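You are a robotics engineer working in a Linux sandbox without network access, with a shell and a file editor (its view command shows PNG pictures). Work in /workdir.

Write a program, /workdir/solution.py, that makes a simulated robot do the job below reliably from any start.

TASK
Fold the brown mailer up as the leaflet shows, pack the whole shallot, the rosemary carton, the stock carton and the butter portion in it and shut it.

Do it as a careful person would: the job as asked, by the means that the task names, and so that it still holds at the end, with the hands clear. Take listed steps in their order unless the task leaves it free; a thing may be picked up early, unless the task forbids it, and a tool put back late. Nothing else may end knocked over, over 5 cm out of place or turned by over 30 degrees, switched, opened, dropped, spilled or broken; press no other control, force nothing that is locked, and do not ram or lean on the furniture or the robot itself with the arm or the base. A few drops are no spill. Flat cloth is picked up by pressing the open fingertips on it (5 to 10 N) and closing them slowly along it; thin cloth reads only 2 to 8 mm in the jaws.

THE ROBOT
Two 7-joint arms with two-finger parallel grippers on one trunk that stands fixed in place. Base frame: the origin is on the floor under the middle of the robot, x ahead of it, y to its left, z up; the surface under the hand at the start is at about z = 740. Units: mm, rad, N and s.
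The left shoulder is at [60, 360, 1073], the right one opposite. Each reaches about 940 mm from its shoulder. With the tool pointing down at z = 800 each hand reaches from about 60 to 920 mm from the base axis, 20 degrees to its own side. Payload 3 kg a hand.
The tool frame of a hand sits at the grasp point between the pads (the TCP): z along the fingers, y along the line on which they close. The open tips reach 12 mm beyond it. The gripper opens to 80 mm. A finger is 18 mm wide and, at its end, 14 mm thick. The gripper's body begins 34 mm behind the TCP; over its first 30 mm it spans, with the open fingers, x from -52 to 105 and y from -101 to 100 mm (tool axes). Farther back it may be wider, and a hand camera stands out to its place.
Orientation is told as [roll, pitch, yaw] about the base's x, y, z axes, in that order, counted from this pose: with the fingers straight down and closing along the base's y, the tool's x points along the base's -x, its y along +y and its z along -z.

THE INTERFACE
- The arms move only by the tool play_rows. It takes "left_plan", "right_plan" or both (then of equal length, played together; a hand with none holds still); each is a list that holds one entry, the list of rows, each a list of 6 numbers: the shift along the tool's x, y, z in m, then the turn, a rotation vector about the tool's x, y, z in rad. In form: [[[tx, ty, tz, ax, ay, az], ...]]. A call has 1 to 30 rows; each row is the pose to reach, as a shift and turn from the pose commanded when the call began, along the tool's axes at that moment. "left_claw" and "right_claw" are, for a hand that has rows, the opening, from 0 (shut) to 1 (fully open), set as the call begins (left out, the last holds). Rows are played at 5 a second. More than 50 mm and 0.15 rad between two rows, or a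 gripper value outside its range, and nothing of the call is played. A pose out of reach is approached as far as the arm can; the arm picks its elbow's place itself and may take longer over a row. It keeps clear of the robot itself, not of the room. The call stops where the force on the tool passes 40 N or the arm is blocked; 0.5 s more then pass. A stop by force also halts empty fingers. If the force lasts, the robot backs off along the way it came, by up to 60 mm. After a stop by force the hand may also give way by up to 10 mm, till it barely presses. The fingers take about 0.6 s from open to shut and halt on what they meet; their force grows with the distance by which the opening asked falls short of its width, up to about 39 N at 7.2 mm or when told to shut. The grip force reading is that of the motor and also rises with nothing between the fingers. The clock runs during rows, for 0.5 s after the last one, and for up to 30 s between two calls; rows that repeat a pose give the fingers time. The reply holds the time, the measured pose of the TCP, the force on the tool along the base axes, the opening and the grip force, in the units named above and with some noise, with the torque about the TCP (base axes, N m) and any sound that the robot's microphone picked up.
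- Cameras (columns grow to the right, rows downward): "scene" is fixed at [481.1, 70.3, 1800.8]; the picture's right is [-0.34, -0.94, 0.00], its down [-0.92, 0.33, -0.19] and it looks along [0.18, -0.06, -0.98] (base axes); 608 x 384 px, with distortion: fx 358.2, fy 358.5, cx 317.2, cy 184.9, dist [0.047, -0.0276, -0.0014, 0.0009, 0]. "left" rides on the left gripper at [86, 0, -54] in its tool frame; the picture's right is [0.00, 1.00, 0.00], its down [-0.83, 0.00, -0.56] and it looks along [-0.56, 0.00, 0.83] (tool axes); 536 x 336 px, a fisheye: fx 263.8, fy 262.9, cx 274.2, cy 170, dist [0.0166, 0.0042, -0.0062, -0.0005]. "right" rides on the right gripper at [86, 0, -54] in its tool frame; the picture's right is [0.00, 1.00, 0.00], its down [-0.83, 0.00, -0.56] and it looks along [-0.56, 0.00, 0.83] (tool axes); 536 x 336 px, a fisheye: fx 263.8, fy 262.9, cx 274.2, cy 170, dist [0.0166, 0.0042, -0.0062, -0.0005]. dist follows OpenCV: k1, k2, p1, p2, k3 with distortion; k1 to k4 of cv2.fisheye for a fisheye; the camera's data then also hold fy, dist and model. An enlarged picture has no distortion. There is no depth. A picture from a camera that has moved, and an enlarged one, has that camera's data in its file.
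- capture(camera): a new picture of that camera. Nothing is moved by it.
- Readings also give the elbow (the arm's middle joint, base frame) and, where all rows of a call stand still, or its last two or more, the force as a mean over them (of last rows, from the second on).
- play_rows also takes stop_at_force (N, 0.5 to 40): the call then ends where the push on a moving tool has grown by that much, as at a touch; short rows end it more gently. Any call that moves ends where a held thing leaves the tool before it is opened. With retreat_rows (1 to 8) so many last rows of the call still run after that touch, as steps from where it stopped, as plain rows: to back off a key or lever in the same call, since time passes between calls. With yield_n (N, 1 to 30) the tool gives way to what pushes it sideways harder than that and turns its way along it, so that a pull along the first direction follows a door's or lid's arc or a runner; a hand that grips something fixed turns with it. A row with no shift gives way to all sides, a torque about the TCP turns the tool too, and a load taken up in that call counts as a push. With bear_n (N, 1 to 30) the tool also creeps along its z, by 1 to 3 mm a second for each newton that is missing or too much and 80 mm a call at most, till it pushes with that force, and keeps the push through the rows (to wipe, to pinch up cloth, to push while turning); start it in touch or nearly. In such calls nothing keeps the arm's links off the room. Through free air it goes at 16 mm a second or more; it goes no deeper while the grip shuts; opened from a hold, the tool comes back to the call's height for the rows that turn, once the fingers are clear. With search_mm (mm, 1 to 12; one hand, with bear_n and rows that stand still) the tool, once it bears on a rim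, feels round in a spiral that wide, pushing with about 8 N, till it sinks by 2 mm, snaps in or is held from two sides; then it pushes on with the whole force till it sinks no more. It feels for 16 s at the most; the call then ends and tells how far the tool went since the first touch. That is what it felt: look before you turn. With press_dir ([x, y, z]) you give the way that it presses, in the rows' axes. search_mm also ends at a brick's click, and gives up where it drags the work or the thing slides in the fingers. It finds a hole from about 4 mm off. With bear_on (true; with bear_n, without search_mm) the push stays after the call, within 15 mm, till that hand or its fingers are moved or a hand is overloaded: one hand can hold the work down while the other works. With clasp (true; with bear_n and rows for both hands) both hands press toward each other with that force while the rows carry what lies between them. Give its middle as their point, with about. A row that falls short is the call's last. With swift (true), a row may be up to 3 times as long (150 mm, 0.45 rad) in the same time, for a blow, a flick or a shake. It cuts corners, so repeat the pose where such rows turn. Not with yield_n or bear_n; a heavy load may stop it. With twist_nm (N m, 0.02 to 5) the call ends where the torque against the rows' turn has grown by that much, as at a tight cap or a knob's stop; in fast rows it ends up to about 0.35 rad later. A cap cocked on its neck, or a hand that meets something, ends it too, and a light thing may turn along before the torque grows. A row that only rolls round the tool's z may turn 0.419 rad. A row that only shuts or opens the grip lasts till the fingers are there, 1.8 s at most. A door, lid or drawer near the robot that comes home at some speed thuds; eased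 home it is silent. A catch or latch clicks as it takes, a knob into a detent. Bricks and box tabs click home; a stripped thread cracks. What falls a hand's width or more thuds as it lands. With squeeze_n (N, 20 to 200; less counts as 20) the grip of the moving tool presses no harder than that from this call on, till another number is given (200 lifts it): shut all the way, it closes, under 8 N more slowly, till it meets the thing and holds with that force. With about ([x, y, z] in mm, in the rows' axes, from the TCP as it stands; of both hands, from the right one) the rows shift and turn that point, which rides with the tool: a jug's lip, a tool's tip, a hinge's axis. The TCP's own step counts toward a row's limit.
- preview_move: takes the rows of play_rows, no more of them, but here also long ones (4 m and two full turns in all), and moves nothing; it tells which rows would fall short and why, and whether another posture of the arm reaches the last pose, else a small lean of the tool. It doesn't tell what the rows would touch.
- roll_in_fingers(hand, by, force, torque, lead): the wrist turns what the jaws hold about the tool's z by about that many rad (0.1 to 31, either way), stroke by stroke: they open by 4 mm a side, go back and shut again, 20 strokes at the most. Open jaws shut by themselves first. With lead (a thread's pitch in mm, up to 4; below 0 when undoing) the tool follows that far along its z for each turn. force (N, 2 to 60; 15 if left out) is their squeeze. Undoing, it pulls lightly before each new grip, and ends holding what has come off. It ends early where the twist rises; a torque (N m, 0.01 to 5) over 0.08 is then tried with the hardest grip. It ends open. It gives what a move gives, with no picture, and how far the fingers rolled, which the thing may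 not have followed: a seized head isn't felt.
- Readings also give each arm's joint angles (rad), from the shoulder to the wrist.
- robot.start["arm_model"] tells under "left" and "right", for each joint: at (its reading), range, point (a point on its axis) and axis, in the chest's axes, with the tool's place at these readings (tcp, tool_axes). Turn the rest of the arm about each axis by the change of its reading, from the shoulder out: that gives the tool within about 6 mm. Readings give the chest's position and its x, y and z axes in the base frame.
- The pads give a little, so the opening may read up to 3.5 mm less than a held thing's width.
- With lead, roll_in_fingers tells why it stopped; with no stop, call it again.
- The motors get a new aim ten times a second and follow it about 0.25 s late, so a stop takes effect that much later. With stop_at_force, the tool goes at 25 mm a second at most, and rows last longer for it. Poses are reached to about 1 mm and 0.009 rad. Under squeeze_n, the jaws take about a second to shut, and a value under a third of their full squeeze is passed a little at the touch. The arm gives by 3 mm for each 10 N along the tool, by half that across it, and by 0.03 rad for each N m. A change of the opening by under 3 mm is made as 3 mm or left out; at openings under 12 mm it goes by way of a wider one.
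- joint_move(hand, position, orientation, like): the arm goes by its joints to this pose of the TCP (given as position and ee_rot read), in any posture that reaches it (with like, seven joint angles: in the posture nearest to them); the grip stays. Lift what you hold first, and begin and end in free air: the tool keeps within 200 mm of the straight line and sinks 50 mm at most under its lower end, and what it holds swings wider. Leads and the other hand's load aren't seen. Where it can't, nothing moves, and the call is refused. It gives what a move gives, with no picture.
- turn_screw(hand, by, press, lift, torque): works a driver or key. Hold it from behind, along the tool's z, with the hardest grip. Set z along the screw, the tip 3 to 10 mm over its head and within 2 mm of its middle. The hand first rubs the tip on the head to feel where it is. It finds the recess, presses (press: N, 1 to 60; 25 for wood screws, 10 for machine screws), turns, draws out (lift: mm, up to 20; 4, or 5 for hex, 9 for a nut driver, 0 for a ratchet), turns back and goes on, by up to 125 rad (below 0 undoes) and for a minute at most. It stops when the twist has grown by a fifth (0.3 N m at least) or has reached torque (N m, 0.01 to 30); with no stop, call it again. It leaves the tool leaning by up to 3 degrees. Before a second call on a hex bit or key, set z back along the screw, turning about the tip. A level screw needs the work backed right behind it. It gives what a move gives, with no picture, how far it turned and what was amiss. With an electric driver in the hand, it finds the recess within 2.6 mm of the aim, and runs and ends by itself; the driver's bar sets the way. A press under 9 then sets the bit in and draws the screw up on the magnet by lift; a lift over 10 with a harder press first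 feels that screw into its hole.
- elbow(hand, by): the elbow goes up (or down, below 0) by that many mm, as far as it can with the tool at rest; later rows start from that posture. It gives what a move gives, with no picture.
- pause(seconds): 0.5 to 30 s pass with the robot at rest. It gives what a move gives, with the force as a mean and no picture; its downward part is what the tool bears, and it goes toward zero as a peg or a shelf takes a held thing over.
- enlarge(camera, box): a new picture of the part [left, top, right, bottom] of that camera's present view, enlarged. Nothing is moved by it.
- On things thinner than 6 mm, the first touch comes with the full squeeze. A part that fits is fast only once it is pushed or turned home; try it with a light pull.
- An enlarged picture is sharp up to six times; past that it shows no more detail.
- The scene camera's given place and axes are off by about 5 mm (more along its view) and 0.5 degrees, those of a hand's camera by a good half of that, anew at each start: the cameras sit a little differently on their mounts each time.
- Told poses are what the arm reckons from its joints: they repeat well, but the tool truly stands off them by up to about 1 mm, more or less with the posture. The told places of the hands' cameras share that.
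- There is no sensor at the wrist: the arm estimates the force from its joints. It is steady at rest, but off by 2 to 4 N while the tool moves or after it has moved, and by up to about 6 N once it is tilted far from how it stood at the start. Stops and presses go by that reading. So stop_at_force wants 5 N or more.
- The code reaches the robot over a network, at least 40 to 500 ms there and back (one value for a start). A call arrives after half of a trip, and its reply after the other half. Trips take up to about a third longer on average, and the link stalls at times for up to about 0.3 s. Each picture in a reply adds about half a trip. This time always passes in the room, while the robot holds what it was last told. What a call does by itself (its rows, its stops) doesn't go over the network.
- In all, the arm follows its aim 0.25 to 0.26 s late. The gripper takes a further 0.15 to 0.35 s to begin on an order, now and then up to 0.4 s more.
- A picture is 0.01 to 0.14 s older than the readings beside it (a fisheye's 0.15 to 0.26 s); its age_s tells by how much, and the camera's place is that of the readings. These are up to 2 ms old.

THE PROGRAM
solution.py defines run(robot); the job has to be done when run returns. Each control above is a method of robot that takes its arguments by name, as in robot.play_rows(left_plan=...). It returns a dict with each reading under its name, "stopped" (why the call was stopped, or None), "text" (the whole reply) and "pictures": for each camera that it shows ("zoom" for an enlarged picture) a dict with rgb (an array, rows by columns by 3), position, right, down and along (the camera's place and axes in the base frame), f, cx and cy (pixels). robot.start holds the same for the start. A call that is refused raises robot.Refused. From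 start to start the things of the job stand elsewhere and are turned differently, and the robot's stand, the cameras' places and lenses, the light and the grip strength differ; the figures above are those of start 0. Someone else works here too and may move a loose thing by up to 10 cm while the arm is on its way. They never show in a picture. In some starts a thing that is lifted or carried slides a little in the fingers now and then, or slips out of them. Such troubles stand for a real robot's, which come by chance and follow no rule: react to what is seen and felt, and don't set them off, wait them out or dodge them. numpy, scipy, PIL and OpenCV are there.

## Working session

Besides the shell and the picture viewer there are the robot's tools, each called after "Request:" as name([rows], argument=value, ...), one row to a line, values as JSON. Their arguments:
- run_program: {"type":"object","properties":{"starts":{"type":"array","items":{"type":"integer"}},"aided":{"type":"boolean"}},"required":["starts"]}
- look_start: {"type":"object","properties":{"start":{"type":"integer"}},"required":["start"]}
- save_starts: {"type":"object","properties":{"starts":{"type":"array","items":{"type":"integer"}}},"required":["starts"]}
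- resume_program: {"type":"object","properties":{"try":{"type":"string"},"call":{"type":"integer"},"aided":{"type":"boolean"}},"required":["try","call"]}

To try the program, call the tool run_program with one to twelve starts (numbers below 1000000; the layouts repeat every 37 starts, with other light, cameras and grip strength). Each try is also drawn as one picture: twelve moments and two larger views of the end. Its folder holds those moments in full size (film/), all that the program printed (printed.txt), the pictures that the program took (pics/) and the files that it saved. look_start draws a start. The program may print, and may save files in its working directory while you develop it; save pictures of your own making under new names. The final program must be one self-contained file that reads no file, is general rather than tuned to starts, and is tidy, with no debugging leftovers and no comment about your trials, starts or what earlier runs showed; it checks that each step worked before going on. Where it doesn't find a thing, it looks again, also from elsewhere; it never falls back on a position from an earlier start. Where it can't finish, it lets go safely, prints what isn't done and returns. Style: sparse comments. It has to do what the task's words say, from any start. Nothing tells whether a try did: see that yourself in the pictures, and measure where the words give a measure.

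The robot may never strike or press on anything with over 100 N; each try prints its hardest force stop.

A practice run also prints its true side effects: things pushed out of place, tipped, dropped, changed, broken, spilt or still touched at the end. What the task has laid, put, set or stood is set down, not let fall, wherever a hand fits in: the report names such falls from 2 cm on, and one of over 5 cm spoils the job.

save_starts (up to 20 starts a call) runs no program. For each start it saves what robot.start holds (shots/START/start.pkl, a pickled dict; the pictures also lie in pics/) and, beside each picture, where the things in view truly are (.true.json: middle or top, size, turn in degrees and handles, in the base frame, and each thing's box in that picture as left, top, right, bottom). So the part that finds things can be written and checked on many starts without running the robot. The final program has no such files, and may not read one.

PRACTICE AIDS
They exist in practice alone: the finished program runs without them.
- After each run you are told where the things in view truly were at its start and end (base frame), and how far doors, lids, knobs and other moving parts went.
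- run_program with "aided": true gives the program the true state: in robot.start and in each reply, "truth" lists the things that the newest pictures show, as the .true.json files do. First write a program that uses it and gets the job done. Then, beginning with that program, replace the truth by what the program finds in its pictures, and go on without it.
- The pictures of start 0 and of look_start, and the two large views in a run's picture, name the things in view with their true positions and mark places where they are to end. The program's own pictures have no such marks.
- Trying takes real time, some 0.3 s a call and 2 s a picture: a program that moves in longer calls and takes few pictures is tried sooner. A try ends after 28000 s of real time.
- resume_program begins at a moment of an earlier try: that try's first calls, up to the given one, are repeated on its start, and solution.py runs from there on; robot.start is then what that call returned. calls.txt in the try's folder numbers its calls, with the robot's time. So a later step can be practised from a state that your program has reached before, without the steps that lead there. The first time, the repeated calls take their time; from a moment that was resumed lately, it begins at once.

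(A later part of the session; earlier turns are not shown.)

```bash
cd /workdir; for f in s1 s2 s3 s4 s5 s6 m vt v4; do echo "#### $f"; cat dev/$f.py; done; cat dev/mk.sh dev/last.sh
```

```text
#### s1
def ang(b,k): return b.truth().get('brown mailer '+k,{}).get('now',np.nan)
def wait(b,s): b.take(b.robot.pause(seconds=s))
def front_wall(b,P,H):
    M=true_frame(b); U=-30
    b.go(**{P:tip(M,U,-160,120,0),H:tip(M,U,15,120,90,0,25)},claws={P:0,H:1})
    b.go(**{H:tip(M,U,15,12,90,0,25,(9,0,12))})
    b.go(**{H:tip(M,U,15,3.2-10,90,0,25,(9,0,12))},v=4,hold=2)
    T=lambda v,z,l=0: tip(M,U,v,z,0,0,-l,at=(0,-13.5,12))
    M=true_frame(b)
    b.go(**{P:[T(-140,15),T(-136,3),T(-135,0)]},v=8,hold=1)
    b.go(**{P:T(-129,0)},v=2,hold=1)
    b.go(**{P:[T(-69-(60-min(a,6)*0.3)*c_(a),63*s_(a)) for a in range(2,41,2)]},hold=1); st2(b,'lift',M)
    b.go(**{P:[T(-150,45),T(-142,20),T(-140,4)]},v=10,hold=1)
    def path(a):
        l=np.clip((a-15)*0.75,0,30); e=12; push=2
        d=np.array([-c_(a),s_(a)]); n=np.array([-s_(a),-c_(a)]); C=np.array([-69,1.6])+63*d+1.6*n
        p=C-e*(np.array([-s_(l),c_(l)]) if 90-a>l else d)+[push,0]
        return T(p[0],p[1],l)
    M=true_frame(b)
    b.go(**{P:[path(a) for a in range(15,96,4)]},hold=1); st2(b,'up',M); wait(b,10)
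    b.go(**{P:[path(a) for a in (85,75,65)]+[T(-145,55,30),T(-145,110,20)]},v=15); st2(b,'away',M)
    b.go(**{H:[tip(M,U,15,20,90,0,25,(9,0,12)),tip(M,U,200,150,90)]})
def chain(B,d,f,s,off=1.6):
    p=np.array([69,1.6])+63.2*np.array([c_(B),s_(B)])+134.4*np.array([c_(B+d),s_(B+d)]); a=B+d+f
    return p+s*np.array([c_(a),s_(a)])+off*np.array([s_(a),-c_(a)])
def lid_lift(b,F,B):
    M=true_frame(b)
    T=lambda v,z: tip(M,0,v,z,0,at=(0,13.5,12))
    b.go(**{F:tip(M,0,-20,110,-90),B:T(335,60)},claws={F:1,B:0})
    b.go(**{F:tip(M,0,-20,10,-90),B:T(330,10)})
    b.go(**{F:tip(M,0,-20,3.2-8,-90),B:T(327,0)},v=4,hold=2); st2(b,'hold',M)
    M=true_frame(b)
    b.go(**{B:T(321,0)},v=2,hold=1); st2(b,'edge',M)
    R=lambda a: 251.5-min(a,2)*0.5-(a/30)**2*8
    b.go(**{B:[T(69+R(a)*c_(a),R(a)*s_(a)) for a in np.r_[0.5:3:0.5,3:34:1.5]]},hold=1); st2(b,'lift',M)
    wait(b,8)
    b.go(**{B:[T(69+R(a)*c_(a),R(a)*s_(a)) for a in (27,22,17)]+[T(345,75)]},v=15,hold=1); st2(b,'free',M)
def lid_raise(b,F,B):
    M=true_frame(b)
    T=lambda v,z,l: tip(M,0,v,z,90,0,l,at=(-9,0,12))
    b.go(**{B:[T(345,75,25),T(340,20,25)]},claws={B:1})
    b.go(**{B:T(322,18,27)},v=8); st2(b,'under',M)
    for a,d,l in ((3,19,42),(10,25,50),(20,31,50),(35,35,50),(55,40,50)):
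        b.go(**{B:T(*chain(a,d,3,32),l)},v=6,w=0.06,hold=1); st2(b,f'{a},{d}',M)
    wait(b,8)
    b.go(**{B:[T(*chain(a,d,3,32),50) for a,d in ((45,33),(35,26),(25,20))]+[T(300,150,45)]},v=15,hold=1); st2(b,'free',M)
def wall_pt(a,s=52): return np.array([69,1.6])+s*np.array([c_(a),s_(a)])+1.6*np.array([s_(a),-c_(a)])
def plough(b,F,B):
    M=true_frame(b)
    T=lambda v,z,l: tip(M,0,v,z,90,0,l,at=(-9,0,12))
    b.go(**{B:[T(260,42,38),T(190,42,38)]},v=25)
    for v in (160,135,115):
        b.go(**{B:T(v,42,38)},v=6,hold=1); st2(b,f'v{v}',M)
    for a in (55,75,95):
        b.go(**{B:[T(*wall_pt(x),38) for x in (a-10,a-5,a) if x>=50]},v=4,hold=1); st2(b,f'a{a}',M)
    wait(b,8)
    b.go(**{B:[T(*wall_pt(x),38) for x in (85,75,65,58)]},v=8,hold=1); st2(b,'free',M)
def squeeze(b,F,B):
    M=true_frame(b)
    TB=lambda a: tip(M,0,*wall_pt(a),90,0,38,at=(-9,0,12))
    TF=lambda a: tip(M,0,*(wall_pt(a)*[-1,1]),-90,0,-38,at=(-9,0,12))
    b.go(**{F:[tip(M,0,-20,90,-90),tip(M,0,-130,90,-90,0,-30),tip(M,0,-135,45,-90,0,-38,at=(-9,0,12))]},v=25)
    b.go(**{F:TF(58)},v=6,hold=1); st2(b,'front',M)
    for a in (78,98,118,128,138):
        al=np.linspace(a-(20 if a<120 else 10),a,6)[1:]
        b.go(**{F:[TF(x) for x in al],B:[TB(x) for x in al]},hold=1); st2(b,f'a{a}',M)
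    b.pic('scene'); wait(b,12)
    al=np.arange(133,64,-5)
    b.go(**{F:[TF(x) for x in al],B:[TB(x) for x in al]},hold=1)
    b.go(**{F:tip(M,0,-170,100,-90,0,-30),B:tip(M,0,200,100,90,0,30)}); st2(b,'free',M)
#### s2
def lerp(keys,n):
    keys=np.array(keys,float)
    return [k0+(k1-k0)*t for k0,k1 in zip(keys,keys[1:]) for t in np.linspace(0,1,n+1)[1:]]
SG={'left':1,'right':-1}
def home(h): return down([450,380*SG[h],1000],0)
def far(h): return down([330,600*SG[h],1050],0)
def high(T,z=1060): return up(T,max(0,z-T[2,3]))
def near_yaw(h,a,per=180):
    c=-45*SG[h]; return (a-c+per/2)%per-per/2+c
def move_item(b,h,name,xy,yaw,z=0):
    t=b.truth()[name]; c=t['centre']; a=near_yaw(h,t['yaw']); a2=near_yaw(h,yaw)
    b.go(**{h:[down([c[0],c[1],880],a),down([c[0],c[1],755],a)]},claws={h:0.9},hold=1); b.claw(h,0,6,squeeze_n=25)
    b.go(**{h:[down([c[0],c[1],820],a),down([*xy,820],a2),down([*xy,756+z],a2)]},hold=1); b.claw(h,0.9,4,squeeze_n=200)
    b.go(**{h:down([*xy,900],a2)})
def mframe(x,y,a): return pose([x,y,740],Rz(a))
def drag(b,h,A,B,G,pv=90):
    a0=np.degrees(np.arctan2(A[1,0],A[0,0])); d=inv(A)@B; da=np.degrees(np.arctan2(d[1,0],d[0,0]))
    p0,p1=(A@[0,pv,0,1])[:3],(B@[0,pv,0,1])[:3]
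    n=int(max(2,abs(da)/4,np.linalg.norm(p1-p0)/15))
    b.go(**{h:[up(pose(p0+(p1-p0)*t,Rz(a0+da*t))@pose([0,-pv,0])@G,3) for t in np.linspace(0,1,n+1)]+[B@G]},hold=1)
def grab_front(b,h,o,s,MB):
    M=true_frame(b); G=gripF(s*26,s)
    T=M@fF(55)@G
    b.go(**{h:[up(back(T,60),60),back(T,40)],o:home(o)},claws={h:0.4,o:1})
    b.go(**{h:T},v=15,hold=1); b.claw(h,0,5); st3(b,'pinch',M)
    drag(b,h,M,MB,fF(55)@G)
def back_fold(b,h,o,s,M):
    G=gripF(s*26,s)
    H=lambda v,z: tip(M,0,v,z,90,0,27,(9,0,12))
    b.go(**{o:[H(308,120),H(308,12)]})
    b.go(**{o:H(308,3.2-7)},v=2,hold=1); st3(b,'hold',M); print('CALL',b.n)
    P=lambda B,F,c=0: M@fold(0,69,0,-1,B)@pose([0,-c,0])@fF(F)@G
    def run(keys,n=5,**kw):
        for k0,k1 in zip(keys,keys[1:]):
            b.go(**{h:[P(*k) for k in lerp([k0,k1],n)]},v=12,w=0.08,hold=1); st3(b,str(k1),M,[h])
    run([(0,55,0),(10,60,-2),(20,65,-4),(45,55,-4),(70,28,-4),(87,12,-7)])
    b.go(**{o:[H(310,20),H(370,120),down([330,600*SG[o],1050],0)]}); st3(b,'free',M); print('CALL',b.n)
    run([(87,12,-7),(110,15,-7),(125,15,-7),(138,15,-7)])
    b.pic('scene'); wait(b,12)
    run([(138,15,-7),(110,15,-6),(85,20,-3),(60,30,0),(30,45,0),(0,70,0)])
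    run([(0,70,0),(0,100,0),(0,115,0),(0,127,0)])
    wait(b,12)
    run([(0,127,0),(0,75,0)]); b.claw(h,0.4,4); st3(b,'open',M,[h])
    b.go(**{h:[back(b.cmd[h],60),home(h)]}); st3(b,'away',M,[h]); print('CALL',b.n)
def turn(b,h,s,MC):
    M=true_frame(b); G=gripF(s*26,s); T=M@fF(75)@G
    o='left' if h=='right' else 'right'; b.go(**{o:far(o)})
    b.go(**{h:[high(back(T,60)),back(T,40)]},claws={h:0.4}); b.go(**{h:T},v=15,hold=1); b.claw(h,0,5); st3(b,'pinch',M,[h])
    b.go(**{h:M@fF(88)@G})
    drag(b,h,M,MC,fF(88)@G,0); st3(b,'turned',MC,[h]); print('CALL',b.n)
#### s3
def touch(M,R,p,n,half=(9,13.5)):
    Rm=M[:3,:3].T@R
    d=max(abs(Rm[:,0]@n)*half[0]+abs(Rm[:,1]@n)*half[1],0)
    return pose((M@np.r_[p+n*d,1])[:3]-R[:,2]*12,R)
def contact(M,R,X,p,poly,w=0):
    n=-X[:3,2]; T=pose((M@X@np.r_[p,1])[:3]-R[:,2]*12,R)
    H=hand_parts(w); Q=np.r_[H['tip'],H['fing']]; I=inv(M@X)@T; Q=Q@I[:3,:3].T+I[:3,3]
    Z=Q.copy(); Z[:,2]=1.6; ins=_pdist(Z,poly)<-1.0
    return pose(M[:3,:3]@n*(Q[ins,2].max() if ins.any() else 0))@T
def HF(M,h,a=90): return M@fF(a)@gripF(-SG[h]*45,-SG[h],21,-25*SG[h])
def let_go(b,h,M,a0):
    b.go(**{h:[HF(M,h),HF(M,h,a0)]},v=4); b.claw(h,0.3,3); b.go(**{h:[back(HF(M,h,a0),100),side(M,h)]})
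def hold_front(b,h,M,a0=75):
    s=-SG[h]
    if b.r[h+'_grip_width']<10 and b.cmd[h][2,3]<830:
        b.go(**{h:M@fF(a0)@gripF(s*26,s)}); b.claw(h,0.3,3)
    else: b.go(**{h:[back(HF(M,h,a0),130),back(HF(M,h,a0),40)]},claws={h:0.3})
    b.go(**{h:HF(M,h,a0)},v=15,hold=1); b.claw(h,0,4)
    b.go(**{h:HF(M,h)}); b.go(**{h:up(HF(M,h),-7)},v=2,hold=1); st3(b,'hold',M,[h])
def side(M,h): return tip(M,-SG[h]*330,-60,190,270-SG[h]*45)
def ear_pose(M,s,back_,A,e,extra=0):
    I=np.interp
    if back_:
        R=tip(M,0,0,0,270+s*I(e,[0,50],[45,28]),s*I(e,[30,110],[40,27]),I(e,[0,50],[-10,-20]))[:3,:3]
        X=fB(A)@fE(s,e)
        return pose(M[:3,:3]@X[:3,2]*-extra)@contact(M,R,X,[s*(105+I(e,[0,60],[57,47])),69+I(e,[0,60],[38,34]),0],[(s*u,v) for u,v in _EAR])
    X=fF(A)@fE(s,e); R=tip(M,0,0,0,0 if s>0 else 180,s*25)[:3,:3]
    return touch(M,R,(X@[s*(105+I(e,[0,40],[50,45])),-96,-extra,1])[:3],-X[:3,2])
def ear(b,w,s,M,back_,A,top=135):
    T=lambda e,x=0: ear_pose(M,s,back_,A,e,x)
    out=lambda X,d,z=0: pose(M[:3,:3]@[s*d,0,z])@X
    S=T(0,8 if back_ else 12)
    b.go(**{w:[out(S,80,60),out(S,35,8),S]},v=25,claws={w:0})
    for e0,e1 in ((0,45),(45,90),(90,top)):
        b.go(**{w:[T(e) for e in np.linspace(e0,e1,7)[1:]]},v=8,hold=1); st3(b,f'e{e1}',M,[w])
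    wait(b,10)
    b.go(**{w:[T(e) for e in np.arange(top-10,59,-10)]+[out(T(60),60,50)]},v=15); st3(b,'off',M)
def finger(M,s,u,z,w,v=-5,corner=13.5,lean=0):
    R=tip(M,0,0,0,270,s*lean)[:3,:3]; y=np.sign(-s*(M[:3,0]@R[:,1]))
    return pose((M@[s*u,v,z,1])[:3]-R@[0,y*(w/2+corner),12],R)
def chain_pt(O,T,I,r):
    p=fO(1,O)@fI(1,T,I)@[178+r,0,0,1]; return p[0],p[2]
def chain_lift(b,w,h,s,M,locked,W=48):
    G=lambda u,z,l=8: finger(M,s,u,z,W,lean=l)
    H=lambda a=90: HF(M,h,a)
    L=[up(H(),z) for z in (2,23,15,7,0)] if locked else [up(H(75),3),up(H(72),42),up(H(74),28),up(H(77),14),H(80)]
    b.go(**{h:[H()]+L[:2]},v=10,hold=1)
    b.go(**{w:[G(262,90),G(250,14)]},claws={w:W/80}); b.pic(w)
    b.go(**{w:G(236,14)},v=3,hold=1); st3(b,'edge',M)
    b.go(**{w:[G(235,17),G(231,22),G(225,30)],h:L[2:]},v=4,hold=1); st3(b,'down',M)
    b.go(**{h:[H(),up(H(),-7)]},v=3,hold=1); st3(b,'press',M)
    for K in (((25,116,8),(35,112,5),(50,108,0)),((70,108,0),(90,108,0)),((105,107,0),(116,105,0))):
        b.go(**{w:[G(108+R*c_(a),R*s_(a),l) for a,R,l in K]},v=6,hold=1); st3(b,f'a{K[-1][0]}',M,[w])
def chain_roll(b,w,s,M,W=48):
    def path(a,O=90):
        T=a*0.6
        if a<=90: return finger(M,s,*chain_pt(O,T,a-T,51),W)
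        return finger(M,s,*chain_pt(O,T,a-T,37.5),W,corner=0)
    b.pic(w); f0=b.force(w)[2]
    b.go(**{w:[path(a) for a in range(63,85,3)]},hold=1); st3(b,'r84',M,[w])
    for a in range(90,136,5):
        b.go(**{w:path(a)},v=1.5,hold=1)
        for i in range(15):
            if b.force(w)[2]-f0<13: break
            wait(b,2)
        st3(b,f'r{a} {i}',M,[w])
def click(b,w,s,M):
    T=lambda z,u=105: tip(M,s*u,-5,z,270)
    for u,z,W in ((102,33,36),(103,30,26),(104,27,18)):
        b.go(**{w:T(z,u)},v=2,claws={w:W/80},hold=2); st3(b,f'W{W}',M,[w])
    for W in (6.5,5.5,7.5):
        b.go(**{w:T(25)},v=2,claws={w:18/80},hold=2)
        heard='click' in b.claw(w,W/80,5)['text']; st3(b,f'W{W}',M,[w])
        heard|='click' in b.go(**{w:T(13)},v=1.5,hold=2)['text']; st3(b,'z13',M,[w])
        for i in range(4):
            wait(b,3); st3(b,'  w',M,[w]); heard|='click' in b.r['text']
            if heard: break
        if heard: break
    b.go(**{w:T(10)},v=1.5,hold=2); wait(b,6); st3(b,'set',M,[w])
    b.go(**{w:T(23)},v=4); b.claw(w,0.35,3); b.go(**{w:[T(110),side(M,w)]}); st3(b,'done',M,[w])
def walls1(b):
    M=true_frame(b)
    hold_front(b,'right',M); M=true_frame(b)
    b.go(left=[down([480,330,1000],-90)])
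    ear(b,'left',-1,M,False,90); ear(b,'left',-1,M,True,65); b.go(left=side(M,'left')); print('CALL',b.n)
def walls2(b):
    M=true_frame(b); b.go(left=side(M,'left'))
    let_go(b,'right',M,76); M=true_frame(b); hold_front(b,'left',M); b.pic('right')
    ear(b,'right',1,M,False,90); ear(b,'right',1,M,True,68); print('CALL',b.n)
    chain_lift(b,'right','left',1,M,False); print('CALL',b.n); chain_roll(b,'right',1,M); click(b,'right',1,M); print('CALL',b.n)
    let_go(b,'left',M,90); M=true_frame(b); hold_front(b,'right',M,90)
    chain_lift(b,'left','right',-1,M,True); print('CALL',b.n); chain_roll(b,'left',-1,M); click(b,'left',-1,M); print('CALL',b.n)
#### s4
def LID(B=89.5,l=0): return fB(B)@fL(l)
def flap_grip(M,s,t,l=0,u=78,r=32,tilt=12,press=0,B=89.5):
    R=axes([0,1,0],[-s*c_(tilt),-s_(tilt),0])
    return M@LID(B,l)@pose([0,-press,0])@fT(t)@pose(np.array([s*u,266.6+r,1.6])-12*R[:,2],R)
def wing_grip(M,s,e,r=34,d=85,tilt=0,B=89.5,l=0):
    R=axes([0,1,0],[-s*c_(tilt),-s_(tilt),0])
    return M@LID(B,l)@fW(s,e)@pose(np.array([s*(97+r),132.2+d,1.6])-12*R[:,2],R)
def lidpt(lam,d,r): return np.array([70.3-d*c_(lam)-r*s_(lam),64.8+d*s_(lam)-r*c_(lam)])
def palm(M,s,u,v,z,roll=0):
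    R=axes([0,-s_(roll),c_(roll)],[-s,0,0])
    return M@pose(np.array([s*u,v,z])+34*R[:,2],R)
def both(f,*a,**k): return dict(left=f(-1,*a,**k),right=f(1,*a,**k))
def seat(b,w,s,M):
    T=lambda z,u=105,th=0: tip(M,s*u,-5,z,270,s*th)
    for i in range(3):
        b.go(**{w:T(28,101,-7)},v=2,w=0.04,claws={w:22/80},hold=1); b.claw(w,0,4); st3(b,'clamp',M,[w])
        if b.r[w+'_grip_width']<13: break
        b.go(**{w:T(28,102,2)},v=2,w=0.02,hold=1); st3(b,'roll2',M,[w])
        b.go(**{w:T(29,104,11)},v=2,w=0.02,hold=3); st3(b,'roll11',M,[w])
        b.go(**{w:T(27,105,0)},v=2,w=0.04,hold=1); st3(b,'roll0',M,[w])
        if b.r[w+'_grip_width']<13: break
    for W in (6.5,5.5,7.5):
        heard='click' in b.r['text'] 
        b.claw(w,14/80,2); b.go(**{w:T(25)},v=2); heard|='click' in b.claw(w,W/80,5)['text']; st3(b,f'W{W}',M,[w])
        heard|='click' in b.go(**{w:T(12)},v=1.5,hold=2)['text']; st3(b,'z12',M,[w])
        for i in range(3):
            if heard: break
            wait(b,2); st3(b,'  w',M,[w]); heard|='click' in b.r['text']
        if heard or ang(b,('left' if s<0 else 'right')+' wall top')>84: break
    b.go(**{w:T(10)},v=1.5,hold=2); wait(b,3); st3(b,'set',M,[w])
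    b.go(**{w:T(23)},v=4); b.claw(w,0.35,3); b.go(**{w:[T(110),side(M,w)]}); st3(b,'done',M,[w])
def flap(b,M,hands):
    S={h:-SG[h] for h in hands}; G=lambda f:{h:f(s) for h,s in S.items()}
    b.go(**G(lambda s:[back(flap_grip(M,s,0),40),flap_grip(M,s,0)]),v=25,claws={h:0.4 for h in S},hold=1)
    b.go(**G(lambda s:flap_grip(M,s,0)),claws={h:0 for h in S},hold=4); st3(b,'fpinch',M,hands)
    for t0,t1 in ((0,50),(50,100)):
        b.go(**G(lambda s:[flap_grip(M,s,t,press=2.5) for t in np.linspace(t0,t1,9)]),hold=1); st3(b,f't{t1}',M,hands)
    wait(b,3)
    b.go(**G(lambda s:[flap_grip(M,s,t,press=1) for t in np.linspace(95,55,7)]),hold=1); st3(b,'t55',M,hands)
    b.go(**G(lambda s:flap_grip(M,s,55)),claws={h:0.3 for h in S},hold=3)
    b.go(**G(lambda s:back(flap_grip(M,s,55),110))); st3(b,'foff',M,hands)
def wings(b,M,e0):
    G=lambda s,t,d=0: back(wing_grip(M,s,e0[s]+(50-e0[s])*t),d)
    b.go(**both(lambda s:[G(s,0,70),G(s,0,40)]),claws=dict(left=.4,right=.4)); b.go(**both(G,0),v=20,hold=1)
    b.go(**both(G,0),claws=dict(left=0,right=0),hold=4); st3(b,'wpinch',M)
    b.go(**both(lambda s:[G(s,t) for t in np.linspace(0,1,15)]),hold=1); st3(b,'w50',M); wait(b,2)
    E={-1:25,1:46}
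    b.go(**both(lambda s:[wing_grip(M,s,e) for e in np.linspace(50,E[s],6)]))
    b.go(**both(lambda s:wing_grip(M,s,E[s])),claws=dict(left=1,right=1),hold=3); st3(b,'wopen',M)
    def P(s,e,x=0):
        v,z=lidpt(91,95,53.3*s_(e)-22); return palm(M,s,97+53.3*c_(e)+1.6*s_(e)+x,v,z,2)
    b.go(**both(lambda s:P(s,E[s],12)),v=15,hold=1); st3(b,'palm0',M); b.pic('left'); print('CALL',b.n)
    for t0,t1 in ((0,1),):
        b.go(**both(lambda s:[P(s,E[s]+(90-E[s])*t,-t) for t in np.linspace(t0,t1,12)]),v=7,hold=1); st3(b,f'palm{t1}',M)
def tuck_pose(M,lam,d,tau,W):
    R=axes([-1,0,0],[0,s_(tau),-c_(tau)]); y=np.sign(R[1,1]); v,z=lidpt(lam,d,-1.6)
    return M@pose(np.array([0,v,z])-R@[0,y*W/2,12],R)
def tuck_geo(lam,d,t,rho):
    a=lidpt(lam,d,-1.6); f=lidpt(lam,134.4+rho*c_(t)+1.6*s_(t),rho*s_(t)-1.6*c_(t))-a
    return np.degrees(np.arctan2(-f[1],-f[0])),np.hypot(*f)
def tuck(b,M,h='left'):
    T=lambda *a: tuck_pose(M,*a)
    b.go(**{h:[up(T(62,112,0,80),30),T(62,112,0,80)]},claws={h:1})
    b.go(**{h:[T(50,112,0,80),T(40,112,8,80),T(32,112,18,80)]},v=6,hold=1); st3(b,'l32',M,[h]); b.pic(h)
    for t,rho in ((70,50),(82,43),(92,37),(101,32),(108,30)):
        tau,W=tuck_geo(30,112,t,rho); b.go(**{h:T(30,112,tau,W)},v=3,w=.04,claws={h:W/80},hold=2); st3(b,f't{t} {tau:.0f} {W:.0f}',M,[h])
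    for lam in (26,23,20):
        tau,W=tuck_geo(lam,112,108,30); b.go(**{h:T(lam,112,tau,W)},v=2,hold=1); st3(b,f'l{lam}',M,[h])
    b.pic(h); b.go(**{h:T(19,112,20,50)},v=4,w=.08,claws={h:50/80},hold=1); st3(b,'rel',M,[h])
    b.go(**{h:[T(12,112,5,50),T(5,112,0,50)]},v=3,hold=1); st3(b,'l5',M,[h])
    b.go(**{h:T(-2,112,0,50)},v=2,hold=1); st3(b,'l0',M,[h]); wait(b,8); st3(b,'held',M,[h])
    b.go(**{h:up(T(0,112,0,50),120)},v=15); st3(b,'off',M,[h]); wait(b,5); st3(b,'end',M,[h]); b.pic('scene')
#### s5
def wing_cage(M,s,ut,w,gap=8,d=85,lam=91):
    v,z=lidpt(lam,d,w/2-1.6-gap)
    return M@pose([s*(ut+12),v,z],axes([0,0,1],[-s,0,0]))
def overbend(b,M,W=20):
    C=lambda w: dict(left=w/80,right=w/80)
    b.go(**both(lambda s:back(b.cmd['left' if s<0 else 'right'],90)),v=20)
    b.go(**both(lambda s:wing_cage(M,s,140,32,11)),claws=C(32),hold=2); st3(b,'wc0',M)
    for ut in (100,80,56):
        b.go(**both(lambda s:wing_cage(M,s,ut,32,11)),v=6,hold=1); st3(b,f'wc{ut}',M)
    b.go(**both(lambda s:wing_cage(M,s,56,W,1)),claws=C(W),hold=4); st3(b,'wclose',M)
    wait(b,6); st3(b,'held',M)
    wing_off(b,M)
def wing_off(b,M):
    C=lambda w: dict(left=w/80,right=w/80)
    for w in (36,56,76):
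        b.go(**both(lambda s:wing_cage(M,s,56,w,1)),v=5,claws=C(w)); st3(b,f'wopen{w}',M)
    b.go(**both(lambda s:[wing_cage(M,s,70,76,5),wing_cage(M,s,200,76,5)])); st3(b,'woff',M)
def cage(M,lam,t,W,rel=-40,rho=32,push=0):
    tau=rel+91-lam; R=axes([-1,0,0],[0,s_(tau),-c_(tau)]); y=np.sign(R[1,1])
    v,z=lidpt(lam,134.4+(rho-push)*c_(t)+1.6*s_(t),(rho-push)*s_(t)-1.6*c_(t))
    return M@pose(np.array([0,v,z])-R@[0,-y*W/2,12],R)
def stop_pose(M,u=10,v=71.5,z=46,l=38): return tip(M,u,v,z,90,0,l,(-9,0,12))
def shut(b,M,h='left'):
    T=lambda *a,**k: cage(M,*a,**k); o='right'
    b.go(**{h:[back(T(91,55,44),30),back(T(91,55,44),6)]},claws={h:44/80},v=20,hold=1)
    b.go(**{h:[T(91,t,44,push=2) for t in np.linspace(55,110,9)]},v=3); st3(b,'t110',M,[h])
    L=lambda l0,l1: [T(l,111,43,-42,push=2) for l in np.linspace(l0,l1,int((l0-l1)/2.5)+1)[1:]]
    b.go(**{h:L(91,48)},v=6); st3(b,'l57',M,[h])
    b.go(right=[stop_pose(M,130,100,50),stop_pose(M,10,95)]); b.go(right=stop_pose(M),v=5); st3(b,'stop',M); print('CALL',b.n)
    for l0,l1 in ((48,40),(40,30),(30,24),(24,18)):
        b.go(**{h:L(l0,l1)},v=5,hold=1); st3(b,f'l{l1}',M)
        if l1 in (30,18): b.pic(h)
    print('CALL',b.n)
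    P=lambda *a: tuck_pose(M,*a)
    b.go(**{h:P(17,104,15,60)},v=3,w=.06,claws={h:60/80},hold=1); st3(b,'rel',M,[h])
    b.go(**{h:[P(12,104,5,60),P(5,104,0,60)]},v=3,hold=1); st3(b,'l5',M,[h])
    b.go(**{h:P(-2,104,0,60)},v=2,hold=1); st3(b,'l0',M,[h]); wait(b,3); st3(b,'held',M,[h])
    b.go(**{h:up(P(0,104,0,60),120)},right=[stop_pose(M,10,100,50),stop_pose(M,200,150,150)],v=15); st3(b,'off',M,[h])
def finish(b,M,h,W):
    X=inv(M)@b.cmd[h]; y=np.sign(X[1,1]); p=(X@[0,y*W/2,12,1])[1:3]-[70.3,64.8]; tau=np.degrees(np.arctan2(X[1,2],-X[2,2]))
    lam=np.degrees(np.arctan2(p[1],-p[0])-np.arcsin(1.6/np.hypot(*p))); d=np.hypot(*p); print('rear tip',lam,d,tau)
    P=lambda l,t: tuck_pose(M,l,d,t,W)
    b.go(**{h:[P(lam-3,tau-8),P(lam-7,tau-18)]},v=2,w=.04,hold=1); st3(b,'roll',M,[h])
    b.go(**{h:[P(6,0)]},v=3,hold=1); st3(b,'l6',M,[h])
    b.go(**{h:P(-0.7,0)},v=2,hold=1); st3(b,'l0',M,[h]); 
    b.go(**{h:up(P(0,0),120)},v=15); st3(b,'off',M,[h])
#### s6
def pack(b,M,h,name,u,v,off,yaw=0,tz=12,slide=0):
    t=b.truth().get(name) or b.items[name]; c=np.array(t['centre']); a=near_yaw(h,t['yaw']); w=t['size'][1]
    if abs(a)>90: a-=180*np.sign(a)
    G=lambda z: down([c[0],c[1],752+z],a)@pose([off,0,0])
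    b.go(**{h:[G(130),G(tz)]},claws={h:(w+22)/80},hold=1); b.claw(h,0,5,squeeze_n=20); w=b.r[h+'_grip_width']
    P=lambda z,dv=0: tip(M,u,v+dv-off,z,270+yaw)
    b.go(**{h:[G(105),tip(M,-SG[h]*300,-65,105,270),tip(M,u,-65,105,270+yaw),P(105,-4 if slide else 0),P(32,-4 if slide else 0)]},hold=1); st3(b,name,M,[h])
    b.go(**{h:P(21,-4 if slide else 0)},v=4,stop_at_force=8); st3(b,'down',M,[h])
    if slide: b.go(**{h:pose(M[:3,1]*(slide+4))@b.cmd[h]},v=4,hold=1)
    b.claw(h,(w+7)/80,3,squeeze_n=200); b.go(**{h:up(b.cmd[h],90)}); b.pic(h); b.go(**{h:[tip(M,u,-65,110,270),tip(M,-SG[h]*300,-65,130,270)]})
    for n in b.items:
        if n in b.truth(): o=b.truth()[n]; print('   ',n,np.round((inv(true_frame(b))@np.r_[o['centre'],1])[:3]),round(o['yaw']-b.truth()['brown mailer']['yaw']),o['tilt'])
def wall_press(M,z=0): return up(tip(M,110,0,66,0,20),z)
def shut2(b,M,h='left',U=-15):
    T=lambda *a,**k: pose(M[:3,0]*U)@cage(M,*a,**k)
    b.go(right=[wall_press(M,20,150),wall_press(M,4)],claws=dict(right=1)); b.go(right=wall_press(M,-5),v=3,hold=1); st3(b,'press',M,['right'])
    b.go(**{h:[back(T(91,55,44),30),back(T(91,55,44),6)]},claws={h:44/80},v=20,hold=1)
    b.go(**{h:[T(91,t,44,push=2) for t in np.linspace(55,110,9)]},v=3); st3(b,'t110',M,[h])
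    L=lambda l0,l1: [T(l,111,43,-42,push=2) for l in np.linspace(l0,l1,int((l0-l1)/2.5)+1)[1:]]
    for l0,l1 in ((91,48),(48,28),(28,18)):
        b.go(**{h:L(l0,l1)},v=6,hold=1); st3(b,f'l{l1}',M)
    b.pic(h); print('CALL',b.n)
    finish(b,M@pose([U,0,0]),h,44)
    b.go(right=[wall_press(M,20),wall_press(M,150,250)],left=side(M,'left')); b.pic('scene'); b.pic('left'); b.pic('right')
def wall_press(M,z=0,u=104.5,s=1):
    R=axes([0,0,1],[-s*c_(8),0,-s_(8)])
    return M@pose(np.array([s*u,0,66.3+z])-R@[-9,0,12],R)
#### m
def main(b):
    def look(f):
        b.go(**{h:f(s) for h,s in SG.items()},hold=1); b.pic('left'); b.pic('right'); st3(b,'look',np.eye(4))
    look(lambda s:down([430,s*360,1060],0,25)); b.pic('scene'); b.zoom('scene',[150,90,460,286])
    look(lambda s:down([540,s*260,1010],-s*90,10))
    look(lambda s:down([640,s*230,1000],-s*165,0))
    look(lambda s:down([480,s*330,900],-s*20,15))
    json.dump(b.truth(),open('truth.json','w'))
SHOWQ=True
#### vt
import sys,time; sys.path.insert(0,'/workdir/dev')
from util import loadpic, truth, glob, json
from montage import montage
for f in sorted(glob.glob('/workdir/src/[a-d]_*.py')): exec(compile(open(f).read(),f,'exec'))
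np.set_printoptions(precision=2,suppress=True,linewidth=200)
def tframe(t):
    m=t['brown mailer']; c=np.array(m['centre'],float); a=m['yaw']
    loc={'left outer wall':(-108.2,0),'right outer wall':(108.2,0),'front wall':(0,-69),'back wall':(0,69)}
    for k,l in (('left inner wall',(-178,0)),('right inner wall',(178,0)),('lid',(0,132.2)),('tuck flap',(0,266.6))):
        if 'brown mailer '+k in t and abs(t['brown mailer '+k]['pivot'][2]-741.6)<1.5: loc[k]=l
    A=[(0,0)];B=[c[:2]]
    for k,l in loc.items():
        if 'brown mailer '+k in t: A.append(l); B.append(t['brown mailer '+k]['pivot'][:2])
    A=np.array(A,float);B=np.array(B,float)
    if len(A)>2:
        a0=A-A.mean(0); b0=B-B.mean(0); a=np.degrees(np.arctan2((a0[:,0]*b0[:,1]-a0[:,1]*b0[:,0]).sum(),(a0*b0).sum()))
        c[:2]=B.mean(0)-turn(z=a)[:2,:2]@A.mean(0)
    return on_table(c[0],c[1],a)
def err(st,M): d=inv(M)@frame_of(st); return np.array([d[0,3],d[1,3],yaw_of(d)])
def load(d,cams=None):
    cams=cams or {n:Camera(n) for n in ('scene','left','right')}; V=[]
    for p in sorted(glob.glob(d+'/pics/*.png')):
        n=p.split('_')[-1][:-4]; c=loadpic(p)
        if '/000' in p: continue
        v=View(cams['scene' if n=='zoom' else n],c); v.path=p; V.append(v)
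    return cams,V
def draw(v,shape,st,kind='card',reach=3,sc=2):
    im=cv2.resize(v.picture['rgb'],None,fx=sc,fy=sc,interpolation=cv2.INTER_CUBIC); im=np.clip(im*min(2.0,230/np.percentile(im,98)),0,255).astype(np.uint8)
    uv=v.project(shape.rim(st))
    for sp in shape.spans: cv2.polylines(im,[np.round(np.clip((uv[1,sp]+.5)*sc-.5,-5000,5000)*8).astype(np.int32)],True,(255,255,0),1,cv2.LINE_AA,3)
    for p in find_edges(shape,st,v,kind,reach)[3]: cv2.circle(im,tuple(np.round(((p+.5)*sc-.5)*8).astype(int).tolist()),12,(255,0,0),-1,cv2.LINE_AA,3)
    return im
#### v4
exec(open('/workdir/dev/vt.py').read())
src=open('/workdir/dev/v3.py').read(); exec(src[src.index('N={'):src.index('if __name__')])
import pickle
ims=[]
for i in (10,12,13,15,20,31,32,33):
    cams,V=load(f'runs/072_start{i}'); T=truth(i)
    st=search(MAILER,dict(x=540,y=0,yaw=0),V[:3],'card',320,10,range(0,360,6))
    st,sp,q,n=fit(MAILER,st,dict(x=50,y=50,yaw=20),V[:8],reaches=(30,20,12,8,5,3,2.5),calibrate=True)
    W=V[:3]+V[4:8]; I={n:find_item(n,W) for n in N}; print(i,end='')
    for n in N: show(n,I[n],T)
    t0=time.time(); R=Room(W,st,I.values()); print(' depth',R.depth,round(time.time()-t0,1))
    H=R.relief(I.values()); im=cv2.applyColorMap(np.clip(H*1.7,0,255).astype(np.uint8),cv2.COLORMAP_JET)[...,::-1].copy(); im[H==0]=90; im[(H==0)&R.bare]=230
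    ims.append(im[::-1,::-1].copy())
montage(ims,4,'view/a.png',1.5)
#!/bin/bash
cd /workdir; cat dev/lib.py "$@" > solution.py; python3 -m py_compile solution.py
#!/bin/bash
d=$(ls -d /workdir/runs/* | tail -1); echo $d; cat $d/log.txt | cut -c1-${1:-170}
```

```bash
cd /workdir; ls runs/071*; ls runs | tr '\n' ' '; for r in 053 055 058 059 068 070 071; do d=$(ls -d runs/${r}*); echo "### $r"; ls $d/*.py 2>/dev/null; [ -f $d/solution.py ] && sed -n '/^def main/,$p' $d/solution.py; done
```

```text
calls.txt
film
film.png
log.txt
pics
printed.txt
solution.py
trace.jsonl
003_start0 004_start0 005_start35 006_start35 007_start35 008_start35 009_start35 010_start35 011_start35 012_start5 013_start5 014_start5 015_start5 016_start5 017_start5 018_start5 019_start5 020_start5 021_start5 022_start5 023_start5 024_start5 025_start5 026_start5 027_start5 028_start5 029_start5 030_start5 031_start5 032_start5 033_start5 034_start5 035_start5 036_start5 037_start5 038_start5 039_start5 040_start5 041_start5 042_start5 043_start5 044_start5 045_start5 046_start5 047_start5 048_start5 049_start5 050_start5 051_start5 052_start5 053_start5 054_start5 055_start5 056_start5 057_start0 057_start1 057_start13 057_start2 057_start3 057_start5 058_start5 059_start5 060_start5 061_start5 062_start5 063_start5 064_start5 065_start5 066_start5 067_start5 068_start5 069_start5 070_start5 071_start5 072_start10 072_start12 072_start13 072_start15 072_start20 072_start31 072_start32 072_start33 ### 053
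runs/053_start5/solution.py
def main(b):
    walls(b); b.pic('scene')
### 055
runs/055_start5/solution.py
def main(b):
    M=true_frame(b); b.cmd['right']=up(HF(M,'right'),-7)
    walls2(b); b.pic('scene')
### 058
runs/058_start5/solution.py
def main(b):
    M=true_frame(b); b.cmd['left']=up(HF(M,'left'),-7); h='left'
    b.go(**{h:[HF(M,h),HF(M,h,90)]},v=4); b.claw(h,0.3,3); b.go(**{h:[back(HF(M,h,90),100)]})
    swing(b,'left',up(side(M,h),60),60)
    M=true_frame(b); swing(b,'right',back(HF(M,'right'),130),60); hold_front(b,'right',M,90)
    chain_lift(b,'left','right',-1,M,True); print('CALL',b.n); chain_roll(b,'left',-1,M); click(b,'left',-1,M); print('CALL',b.n)
    let_go(b,'right',M,90); print('CALL',b.n); b.pic('scene'); b.pic('left')
### 059
runs/059_start5/solution.py
def main(b):
    M=true_frame(b); b.cmd['right']=up(b.at('right'),-7)
    seat(b,'left',-1,M)
    b.go(right=up(b.cmd['right'],7),v=4); b.claw('right',0.3,3); b.go(right=[back(b.cmd['right'],100),side(M,'right')])
    M=true_frame(b)
    swing(b,'left',up(back(flap_grip(M,-1,0),150),40),15); swing(b,'right',up(back(flap_grip(M,1,0),150),40),15); print('CALL',b.n)
    flap(b,M,['left']); print('CALL',b.n)
    M=true_frame(b); wings(b,M,{-1:0,1:45}); print('CALL',b.n)
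    M=true_frame(b); b.go(left=up(b.cmd['left'],150),right=up(back(b.cmd['right'],60),150))
    swing(b,'left',up(tuck_pose(M,62,112,0,80),100),40); print('CALL',b.n); tuck(b,M)
### 068
runs/068_start5/solution.py
def main(b):
    M=true_frame(b)
    b.items={'whole shallot':dict(centre=[690,369,755],yaw=180,size=[54,34,31]),'rosemary carton':dict(centre=[541,389,751],yaw=0,size=[120,45,22]),'stock carton':dict(centre=[588,-419,751],yaw=68,size=[88,34,22]),'butter portion':dict(centre=[439,-410,751],yaw=0,size=[75,38,22])}
    swing(b,'left',down([500,380,960]),30); swing(b,'right',down([440,-380,960]),30); print('CALL',b.n)
    pack(b,M,'right','butter portion',12,27,19,slide=4); b.go(right=down([500,-400,900]))
    M=true_frame(b); pack(b,M,'left','rosemary carton',-47,4,0,slide=5); b.go(left=down([600,380,900]))
    M=true_frame(b); pack(b,M,'right','stock carton',54,-11,10); b.go(right=down([500,-400,900]))
    M=true_frame(b); pack(b,M,'left','whole shallot',6,-31,0,33,10.5); b.go(left=down([500,380,900])); b.pic('scene'); print('CALL',b.n)
    M=true_frame(b)
    swing(b,'left',up(back(flap_grip(M,-1,0),150),40),15); swing(b,'right',up(back(flap_grip(M,1,0),150),40),15); print('CALL',b.n)
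    flap(b,M,['left']); print('CALL',b.n)
    M=true_frame(b); wings(b,M,{-1:0,1:45}); print('CALL',b.n)
    M=true_frame(b); overbend(b,M); print('CALL',b.n)
    M=true_frame(b); b.go(left=up(b.cmd['left'],150),right=up(back(b.cmd['right'],50),100))
    swing(b,'right',wall_press(M@pose([130,0,0]),150),60); b.go(right=wall_press(M@pose([60,0,0]),60))
    swing(b,'left',up(cage(M@pose([-40,0,0]),91,55,44,-10),60),40); print('CALL',b.n); shut2(b,M)
### 070
runs/070_start5/solution.py
def main(b):
    M=true_frame(b)
    b.items={'whole shallot':dict(centre=[690,369,755],yaw=180,size=[54,34,31]),'rosemary carton':dict(centre=[541,389,751],yaw=0,size=[120,45,22]),'stock carton':dict(centre=[588,-419,751],yaw=68,size=[88,34,22]),'butter portion':dict(centre=[439,-410,751],yaw=0,size=[75,38,22])}
    M=true_frame(b); pack(b,M,'right','stock carton',54,-11,10); b.go(right=down([500,-400,900]))
    M=true_frame(b); pack(b,M,'left','whole shallot',6,-31,0,33,10.5); b.go(left=down([500,380,900])); b.pic('scene'); print('CALL',b.n)
    M=true_frame(b)
    swing(b,'left',up(back(flap_grip(M,-1,0),150),40),15); swing(b,'right',up(back(flap_grip(M,1,0),150),40),15); print('CALL',b.n)
    flap(b,M,['left']); print('CALL',b.n)
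    M=true_frame(b); wings(b,M,{-1:0,1:45}); print('CALL',b.n)
    M=true_frame(b); overbend(b,M); print('CALL',b.n)
    M=true_frame(b); b.go(left=up(b.cmd['left'],150),right=up(back(b.cmd['right'],50),100))
    swing(b,'right',wall_press(M@pose([130,0,0]),150),60); b.go(right=wall_press(M@pose([60,0,0]),60))
    swing(b,'left',up(cage(M@pose([-40,0,0]),91,55,44,-10),60),40); print('CALL',b.n); shut2(b,M)
### 071
runs/071_start5/solution.py
def main(b):
    M=true_frame(b); b.go(left=up(b.cmd['left'],150),right=wall_press(M,40,200))
    swing(b,'left',up(cage(M@pose([-40,0,0]),91,55,44,-10),60),40); print('CALL',b.n); shut2(b,M,U=0)
```

```bash
cd /workdir; for r in 053 055 058 059 068 070 071; do d=$(ls -d runs/${r}*); echo "### $r"; grep -h swing $d/log.txt | cut -c1-150; done; cat runs/071*/log.txt | cut -c1-200; cat dev/util.py dev/v3.py dev/pics.py dev/tr.py
```

```text
### 053
### 055
### 058
swing left 8.8 [-100, 69, 112, 149, -61, 83, 6] [-100, 68, 112, 149, -60, 82, 6] 
swing right 2.9 [-68, 60, 86, 149, -68, 39, -20] [-68, 58, 86, 149, -66, 37, -21] 
### 059
swing left 5.0 [-63, 18, 58, 127, 67, 75, 49] [-61, 17, 56, 127, 68, 76, 48] 
swing right 3.9 [-61, 18, 57, 126, 66, 76, 49] [-60, 17, 55, 126, 67, 77, 48] 
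swing left 4.1 [-44, 41, 99, 128, -44, 67, -11] [-44, 39, 99, 129, -43, 66, -12] 
### 068
swing left 3.6 [-108, 31, 105, 144, -39, 52, 26] [-107, 32, 104, 144, -40, 52, 27] 
swing right 3.6 [-126, 35, 120, 155, -40, 52, 26] [-124, 37, 118, 155, -42, 53, 28] 
### 070
swing left 4.1 [-58, 19, 55, 125, 65, 76, 48] [-57, 18, 53, 125, 66, 77, 48] 
swing right 3.8 [-72, 16, 66, 131, 68, 74, 47] [-69, 16, 64, 130, 68, 75, 46] 
swing right 4.0 [-90, 61, 98, 145, -53, 54, -40] [-90, 60, 98, 145, -53, 54, -40] 
swing left 3.6 [-26, 42, 73, 97, -34, 80, -39] [-25, 40, 71, 97, -32, 79, -41] 
### 071
swing left 3.5 [-26, 42, 73, 97, -34, 80, -39] [-25, 40, 71, 97, -32, 79, -41] 
swing left 3.5 [-26, 42, 73, 97, -34, 80, -39] [-25, 40, 71, 97, -32, 79, -41] 
CALL 2
4 press r(116 0 76) F(0 1 12) w80.0 F=90 B=90 lid=1 tuck=55 RFe=90 RO=90 RT=87 RI=92 LW=94 RW=94  c(0 0 1) y0 t0 
6 t110 l(-0 68 189) F(-3 -2 6) w45.3 F=90 B=90 lid=2 tuck=102 RFe=90 RO=90 RT=87 RI=92 LW=94 RW=94  c(-1 0 1) y0 t0 
7 l48 l(0 -14 152) F(3 1 4) w45.0 r(116 0 76) F(1 2 13) w80.0 F=90 lid=37 tuck=109 RFe=90 RO=90 LT=90 RT=87 RI=92 LW=94 RW=94  c(0 0 1) y0 t0 
8 l28 l(0 -39 118) F(1 -2 4) w45.0 r(116 0 76) F(1 2 12) w80.0 F=90 lid=58 tuck=111 RFe=90 RO=90 LT=90 RT=87 RI=92 LW=94 RW=94  c(-1 0 1) y0 t0 
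9 l18 l(-0 -46 98) F(-1 -2 2) w45.1 r(116 0 76) F(1 2 12) w80.0 F=90 lid=68 tuck=111 RFe=90 RO=90 LT=90 RT=87 RI=92 LW=94 RW=94  c(-1 0 1) y0 t0 
CALL 10
rear tip 19.57040721439541 96.69752337426887 31.0
11 roll l(-0 -48 94) F(-0 1 2) w44.2 F=89 lid=76 tuck=100 LFe=90 RO=90 LT=90 RT=87 LI=90 RI=92 LW=94 RW=94  c(-1 0 1) y0 t0 
12 l6 l(-0 -48 89) F(1 1 2) w44.1 F=89 lid=82 tuck=97 LFe=90 RO=90 LT=90 RT=87 LI=90 RI=92 LW=94 RW=94  c(-1 0 1) y0 t0 
13 l0 l(-0 -49 78) F(1 -0 2) w43.9 F=89 lid=89 tuck=91 LFe=90 RO=90 LT=90 RT=87 LI=90 RI=92 LW=94 RW=94  c(-1 0 1) y0 t0 
14 off l(0 -48 199) F(0 1 -0) w43.9 F=89 B=91 lid=89 tuck=91 LFe=90 RO=90 LT=90 RT=87 RI=92 LW=94 RW=94  c(-1 0 1) y0 t0 
import numpy as np, cv2, json, pickle, glob
from PIL import Image
def project(c, P):
    P=np.asarray(P,float); d=P-np.asarray(c['position'])
    x=d@np.asarray(c['right']); y=d@np.asarray(c['down']); z=d@np.asarray(c['along'])
    m=c.get('model'); f=c['f']; fy=c.get('fy',f)
    if m=='fisheye':
        r=np.hypot(x,y); th=np.arctan2(r,z); k=c['dist']; t2=th*th
        s=th*(1+t2*(k[0]+t2*(k[1]+t2*(k[2]+t2*k[3]))))/np.maximum(r,1e-9)
        u,v=x*s,y*s
    else:
        z=np.maximum(z,1e-6); u,v=x/z,y/z
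        if m=='radial':
            k1,k2,p1,p2,k3=c['dist']; r2=np.minimum(u*u+v*v,2.0); s=1+r2*(k1+r2*(k2+r2*k3))
            u,v=u*s+2*p1*u*v+p2*(r2+2*u*u), v*s+p1*(r2+2*v*v)+2*p2*u*v
    return np.stack([f*u+c['cx'],fy*v+c['cy']],-1)
def loadpic(path):
    c=json.load(open(path.replace('.png','.json'))); c['rgb']=np.array(Image.open(path).convert('RGB')); return c
def truth(i):
    d={}
    for c in ['scene','left','right']:
        for t in json.load(open(f'/workdir/shots/{i}/pics/000_{c}.true.json'))['things']: d[t['name']]=t
    return d
def topview(c,x0,x1,y0,y1,res,z=743):
    X,Y=np.meshgrid(np.arange(x1,x0,-res),np.arange(y1,y0,-res),indexing='ij')
    uv=project(c,np.stack([X,Y,np.full_like(X,z,dtype=float)],-1)).astype(np.float32)
    return cv2.remap(c['rgb'],uv[...,0],uv[...,1],cv2.INTER_CUBIC)
exec(open('/workdir/dev/vt.py').read())
N={'butter':'butter portion','rosemary':'rosemary carton','stock':'stock carton','shallot':'whole shallot'}
def show(n,it,T):
    t=T[N[n]]
    if it is None: print(' ',n,'None',end=''); return
    print(' ',n,'(%.0f %.0f %.0f) s%.2f'%(it['x']-t['centre'][0],it['y']-t['centre'][1],wrap(it['yaw']-t['yaw'],180),it['score']),'' if it['size']==GOODS[n] else 'SIDE',end='')
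if __name__=='__main__':
  for i in (10,12,13,15,20,31,32,33):
    cams,V=load(f'runs/072_start{i}'); T=truth(i)
    st=search(MAILER,dict(x=540,y=0,yaw=0),V[:3],'card',320,10,range(0,360,6))
    st,sp,q,n=fit(MAILER,st,dict(x=50,y=50,yaw=20),V[:8],reaches=(30,20,12,8,5,3,2.5),calibrate=True)
    t0=time.time(); print(i,end='')
    for n in N: show(n,find_item(n,V[:3]+V[4:8]),T)
    print(' ',round(time.time()-t0,1)); print('  A',end='')
    for n in N: show(n,find_item(n,V[:2]),T)
    print(); print('  near',end='')
    for n in N: show(n,find_item(n,[V[8 if T[N[n]]['centre'][1]>0 else 9]],*T[N[n]]['centre'][:2],150),T)
    print()
import sys; sys.path.insert(0,'/workdir/dev')
from util import *; from montage import *
import os
d=sorted(glob.glob('/workdir/runs/*'))[-1]
a=sys.argv[1:]
if a and a[0].startswith('r'): d=glob.glob('/workdir/runs/'+a.pop(0)[1:]+'*')[0]
L=[p for p in sorted(glob.glob(d+'/pics/*.png')) if not os.path.basename(p).startswith('000')]
cols=int(a[0]) if a else 3; sc=float(a[1]) if len(a)>1 else 1.0
if len(a)>2: L=eval('L'+a[2]) if ':' in a[2] else [L[i] for i in eval(a[2])]
ims=[]
for p in L:
    c=loadpic(p); im=c['rgb']
    if c['down'][2]>0.1: im=im[::-1,::-1]
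    ims.append(np.clip(im*min(2.0,230/np.percentile(im,98)),0,255).astype(np.uint8))
montage(ims,cols,'/workdir/view/a.png',sc,[os.path.basename(p) for p in L]); print(len(L))
import sys,json,glob,numpy as np
a=sys.argv[1:]; d=sorted(glob.glob('/workdir/runs/*'))[-1]
if a and a[0].startswith('r') and a[0][1].isdigit(): d=glob.glob('/workdir/runs/'+a.pop(0)[1:]+'*')[0]
h=a[0]; lo,hi=int(a[1]),int(a[2]); st=int(a[3]) if len(a)>3 else 1
for l in open(d+'/trace.jsonl'):
    r=json.loads(l)
    if lo<=r['n']<=hi and (r['n']-lo)%st==0: print(r['n'],round(r['time']),np.round(r[h+'_position']).astype(int).tolist(),'q',np.round(np.degrees(r[h+'_joint angles'])).astype(int).tolist(),'el',np.round(r[h+'_elbow']).astype(int).tolist(),'F',np.round(r[h+'_wrist_force']).astype(int).tolist(),r['note'][:60])
```

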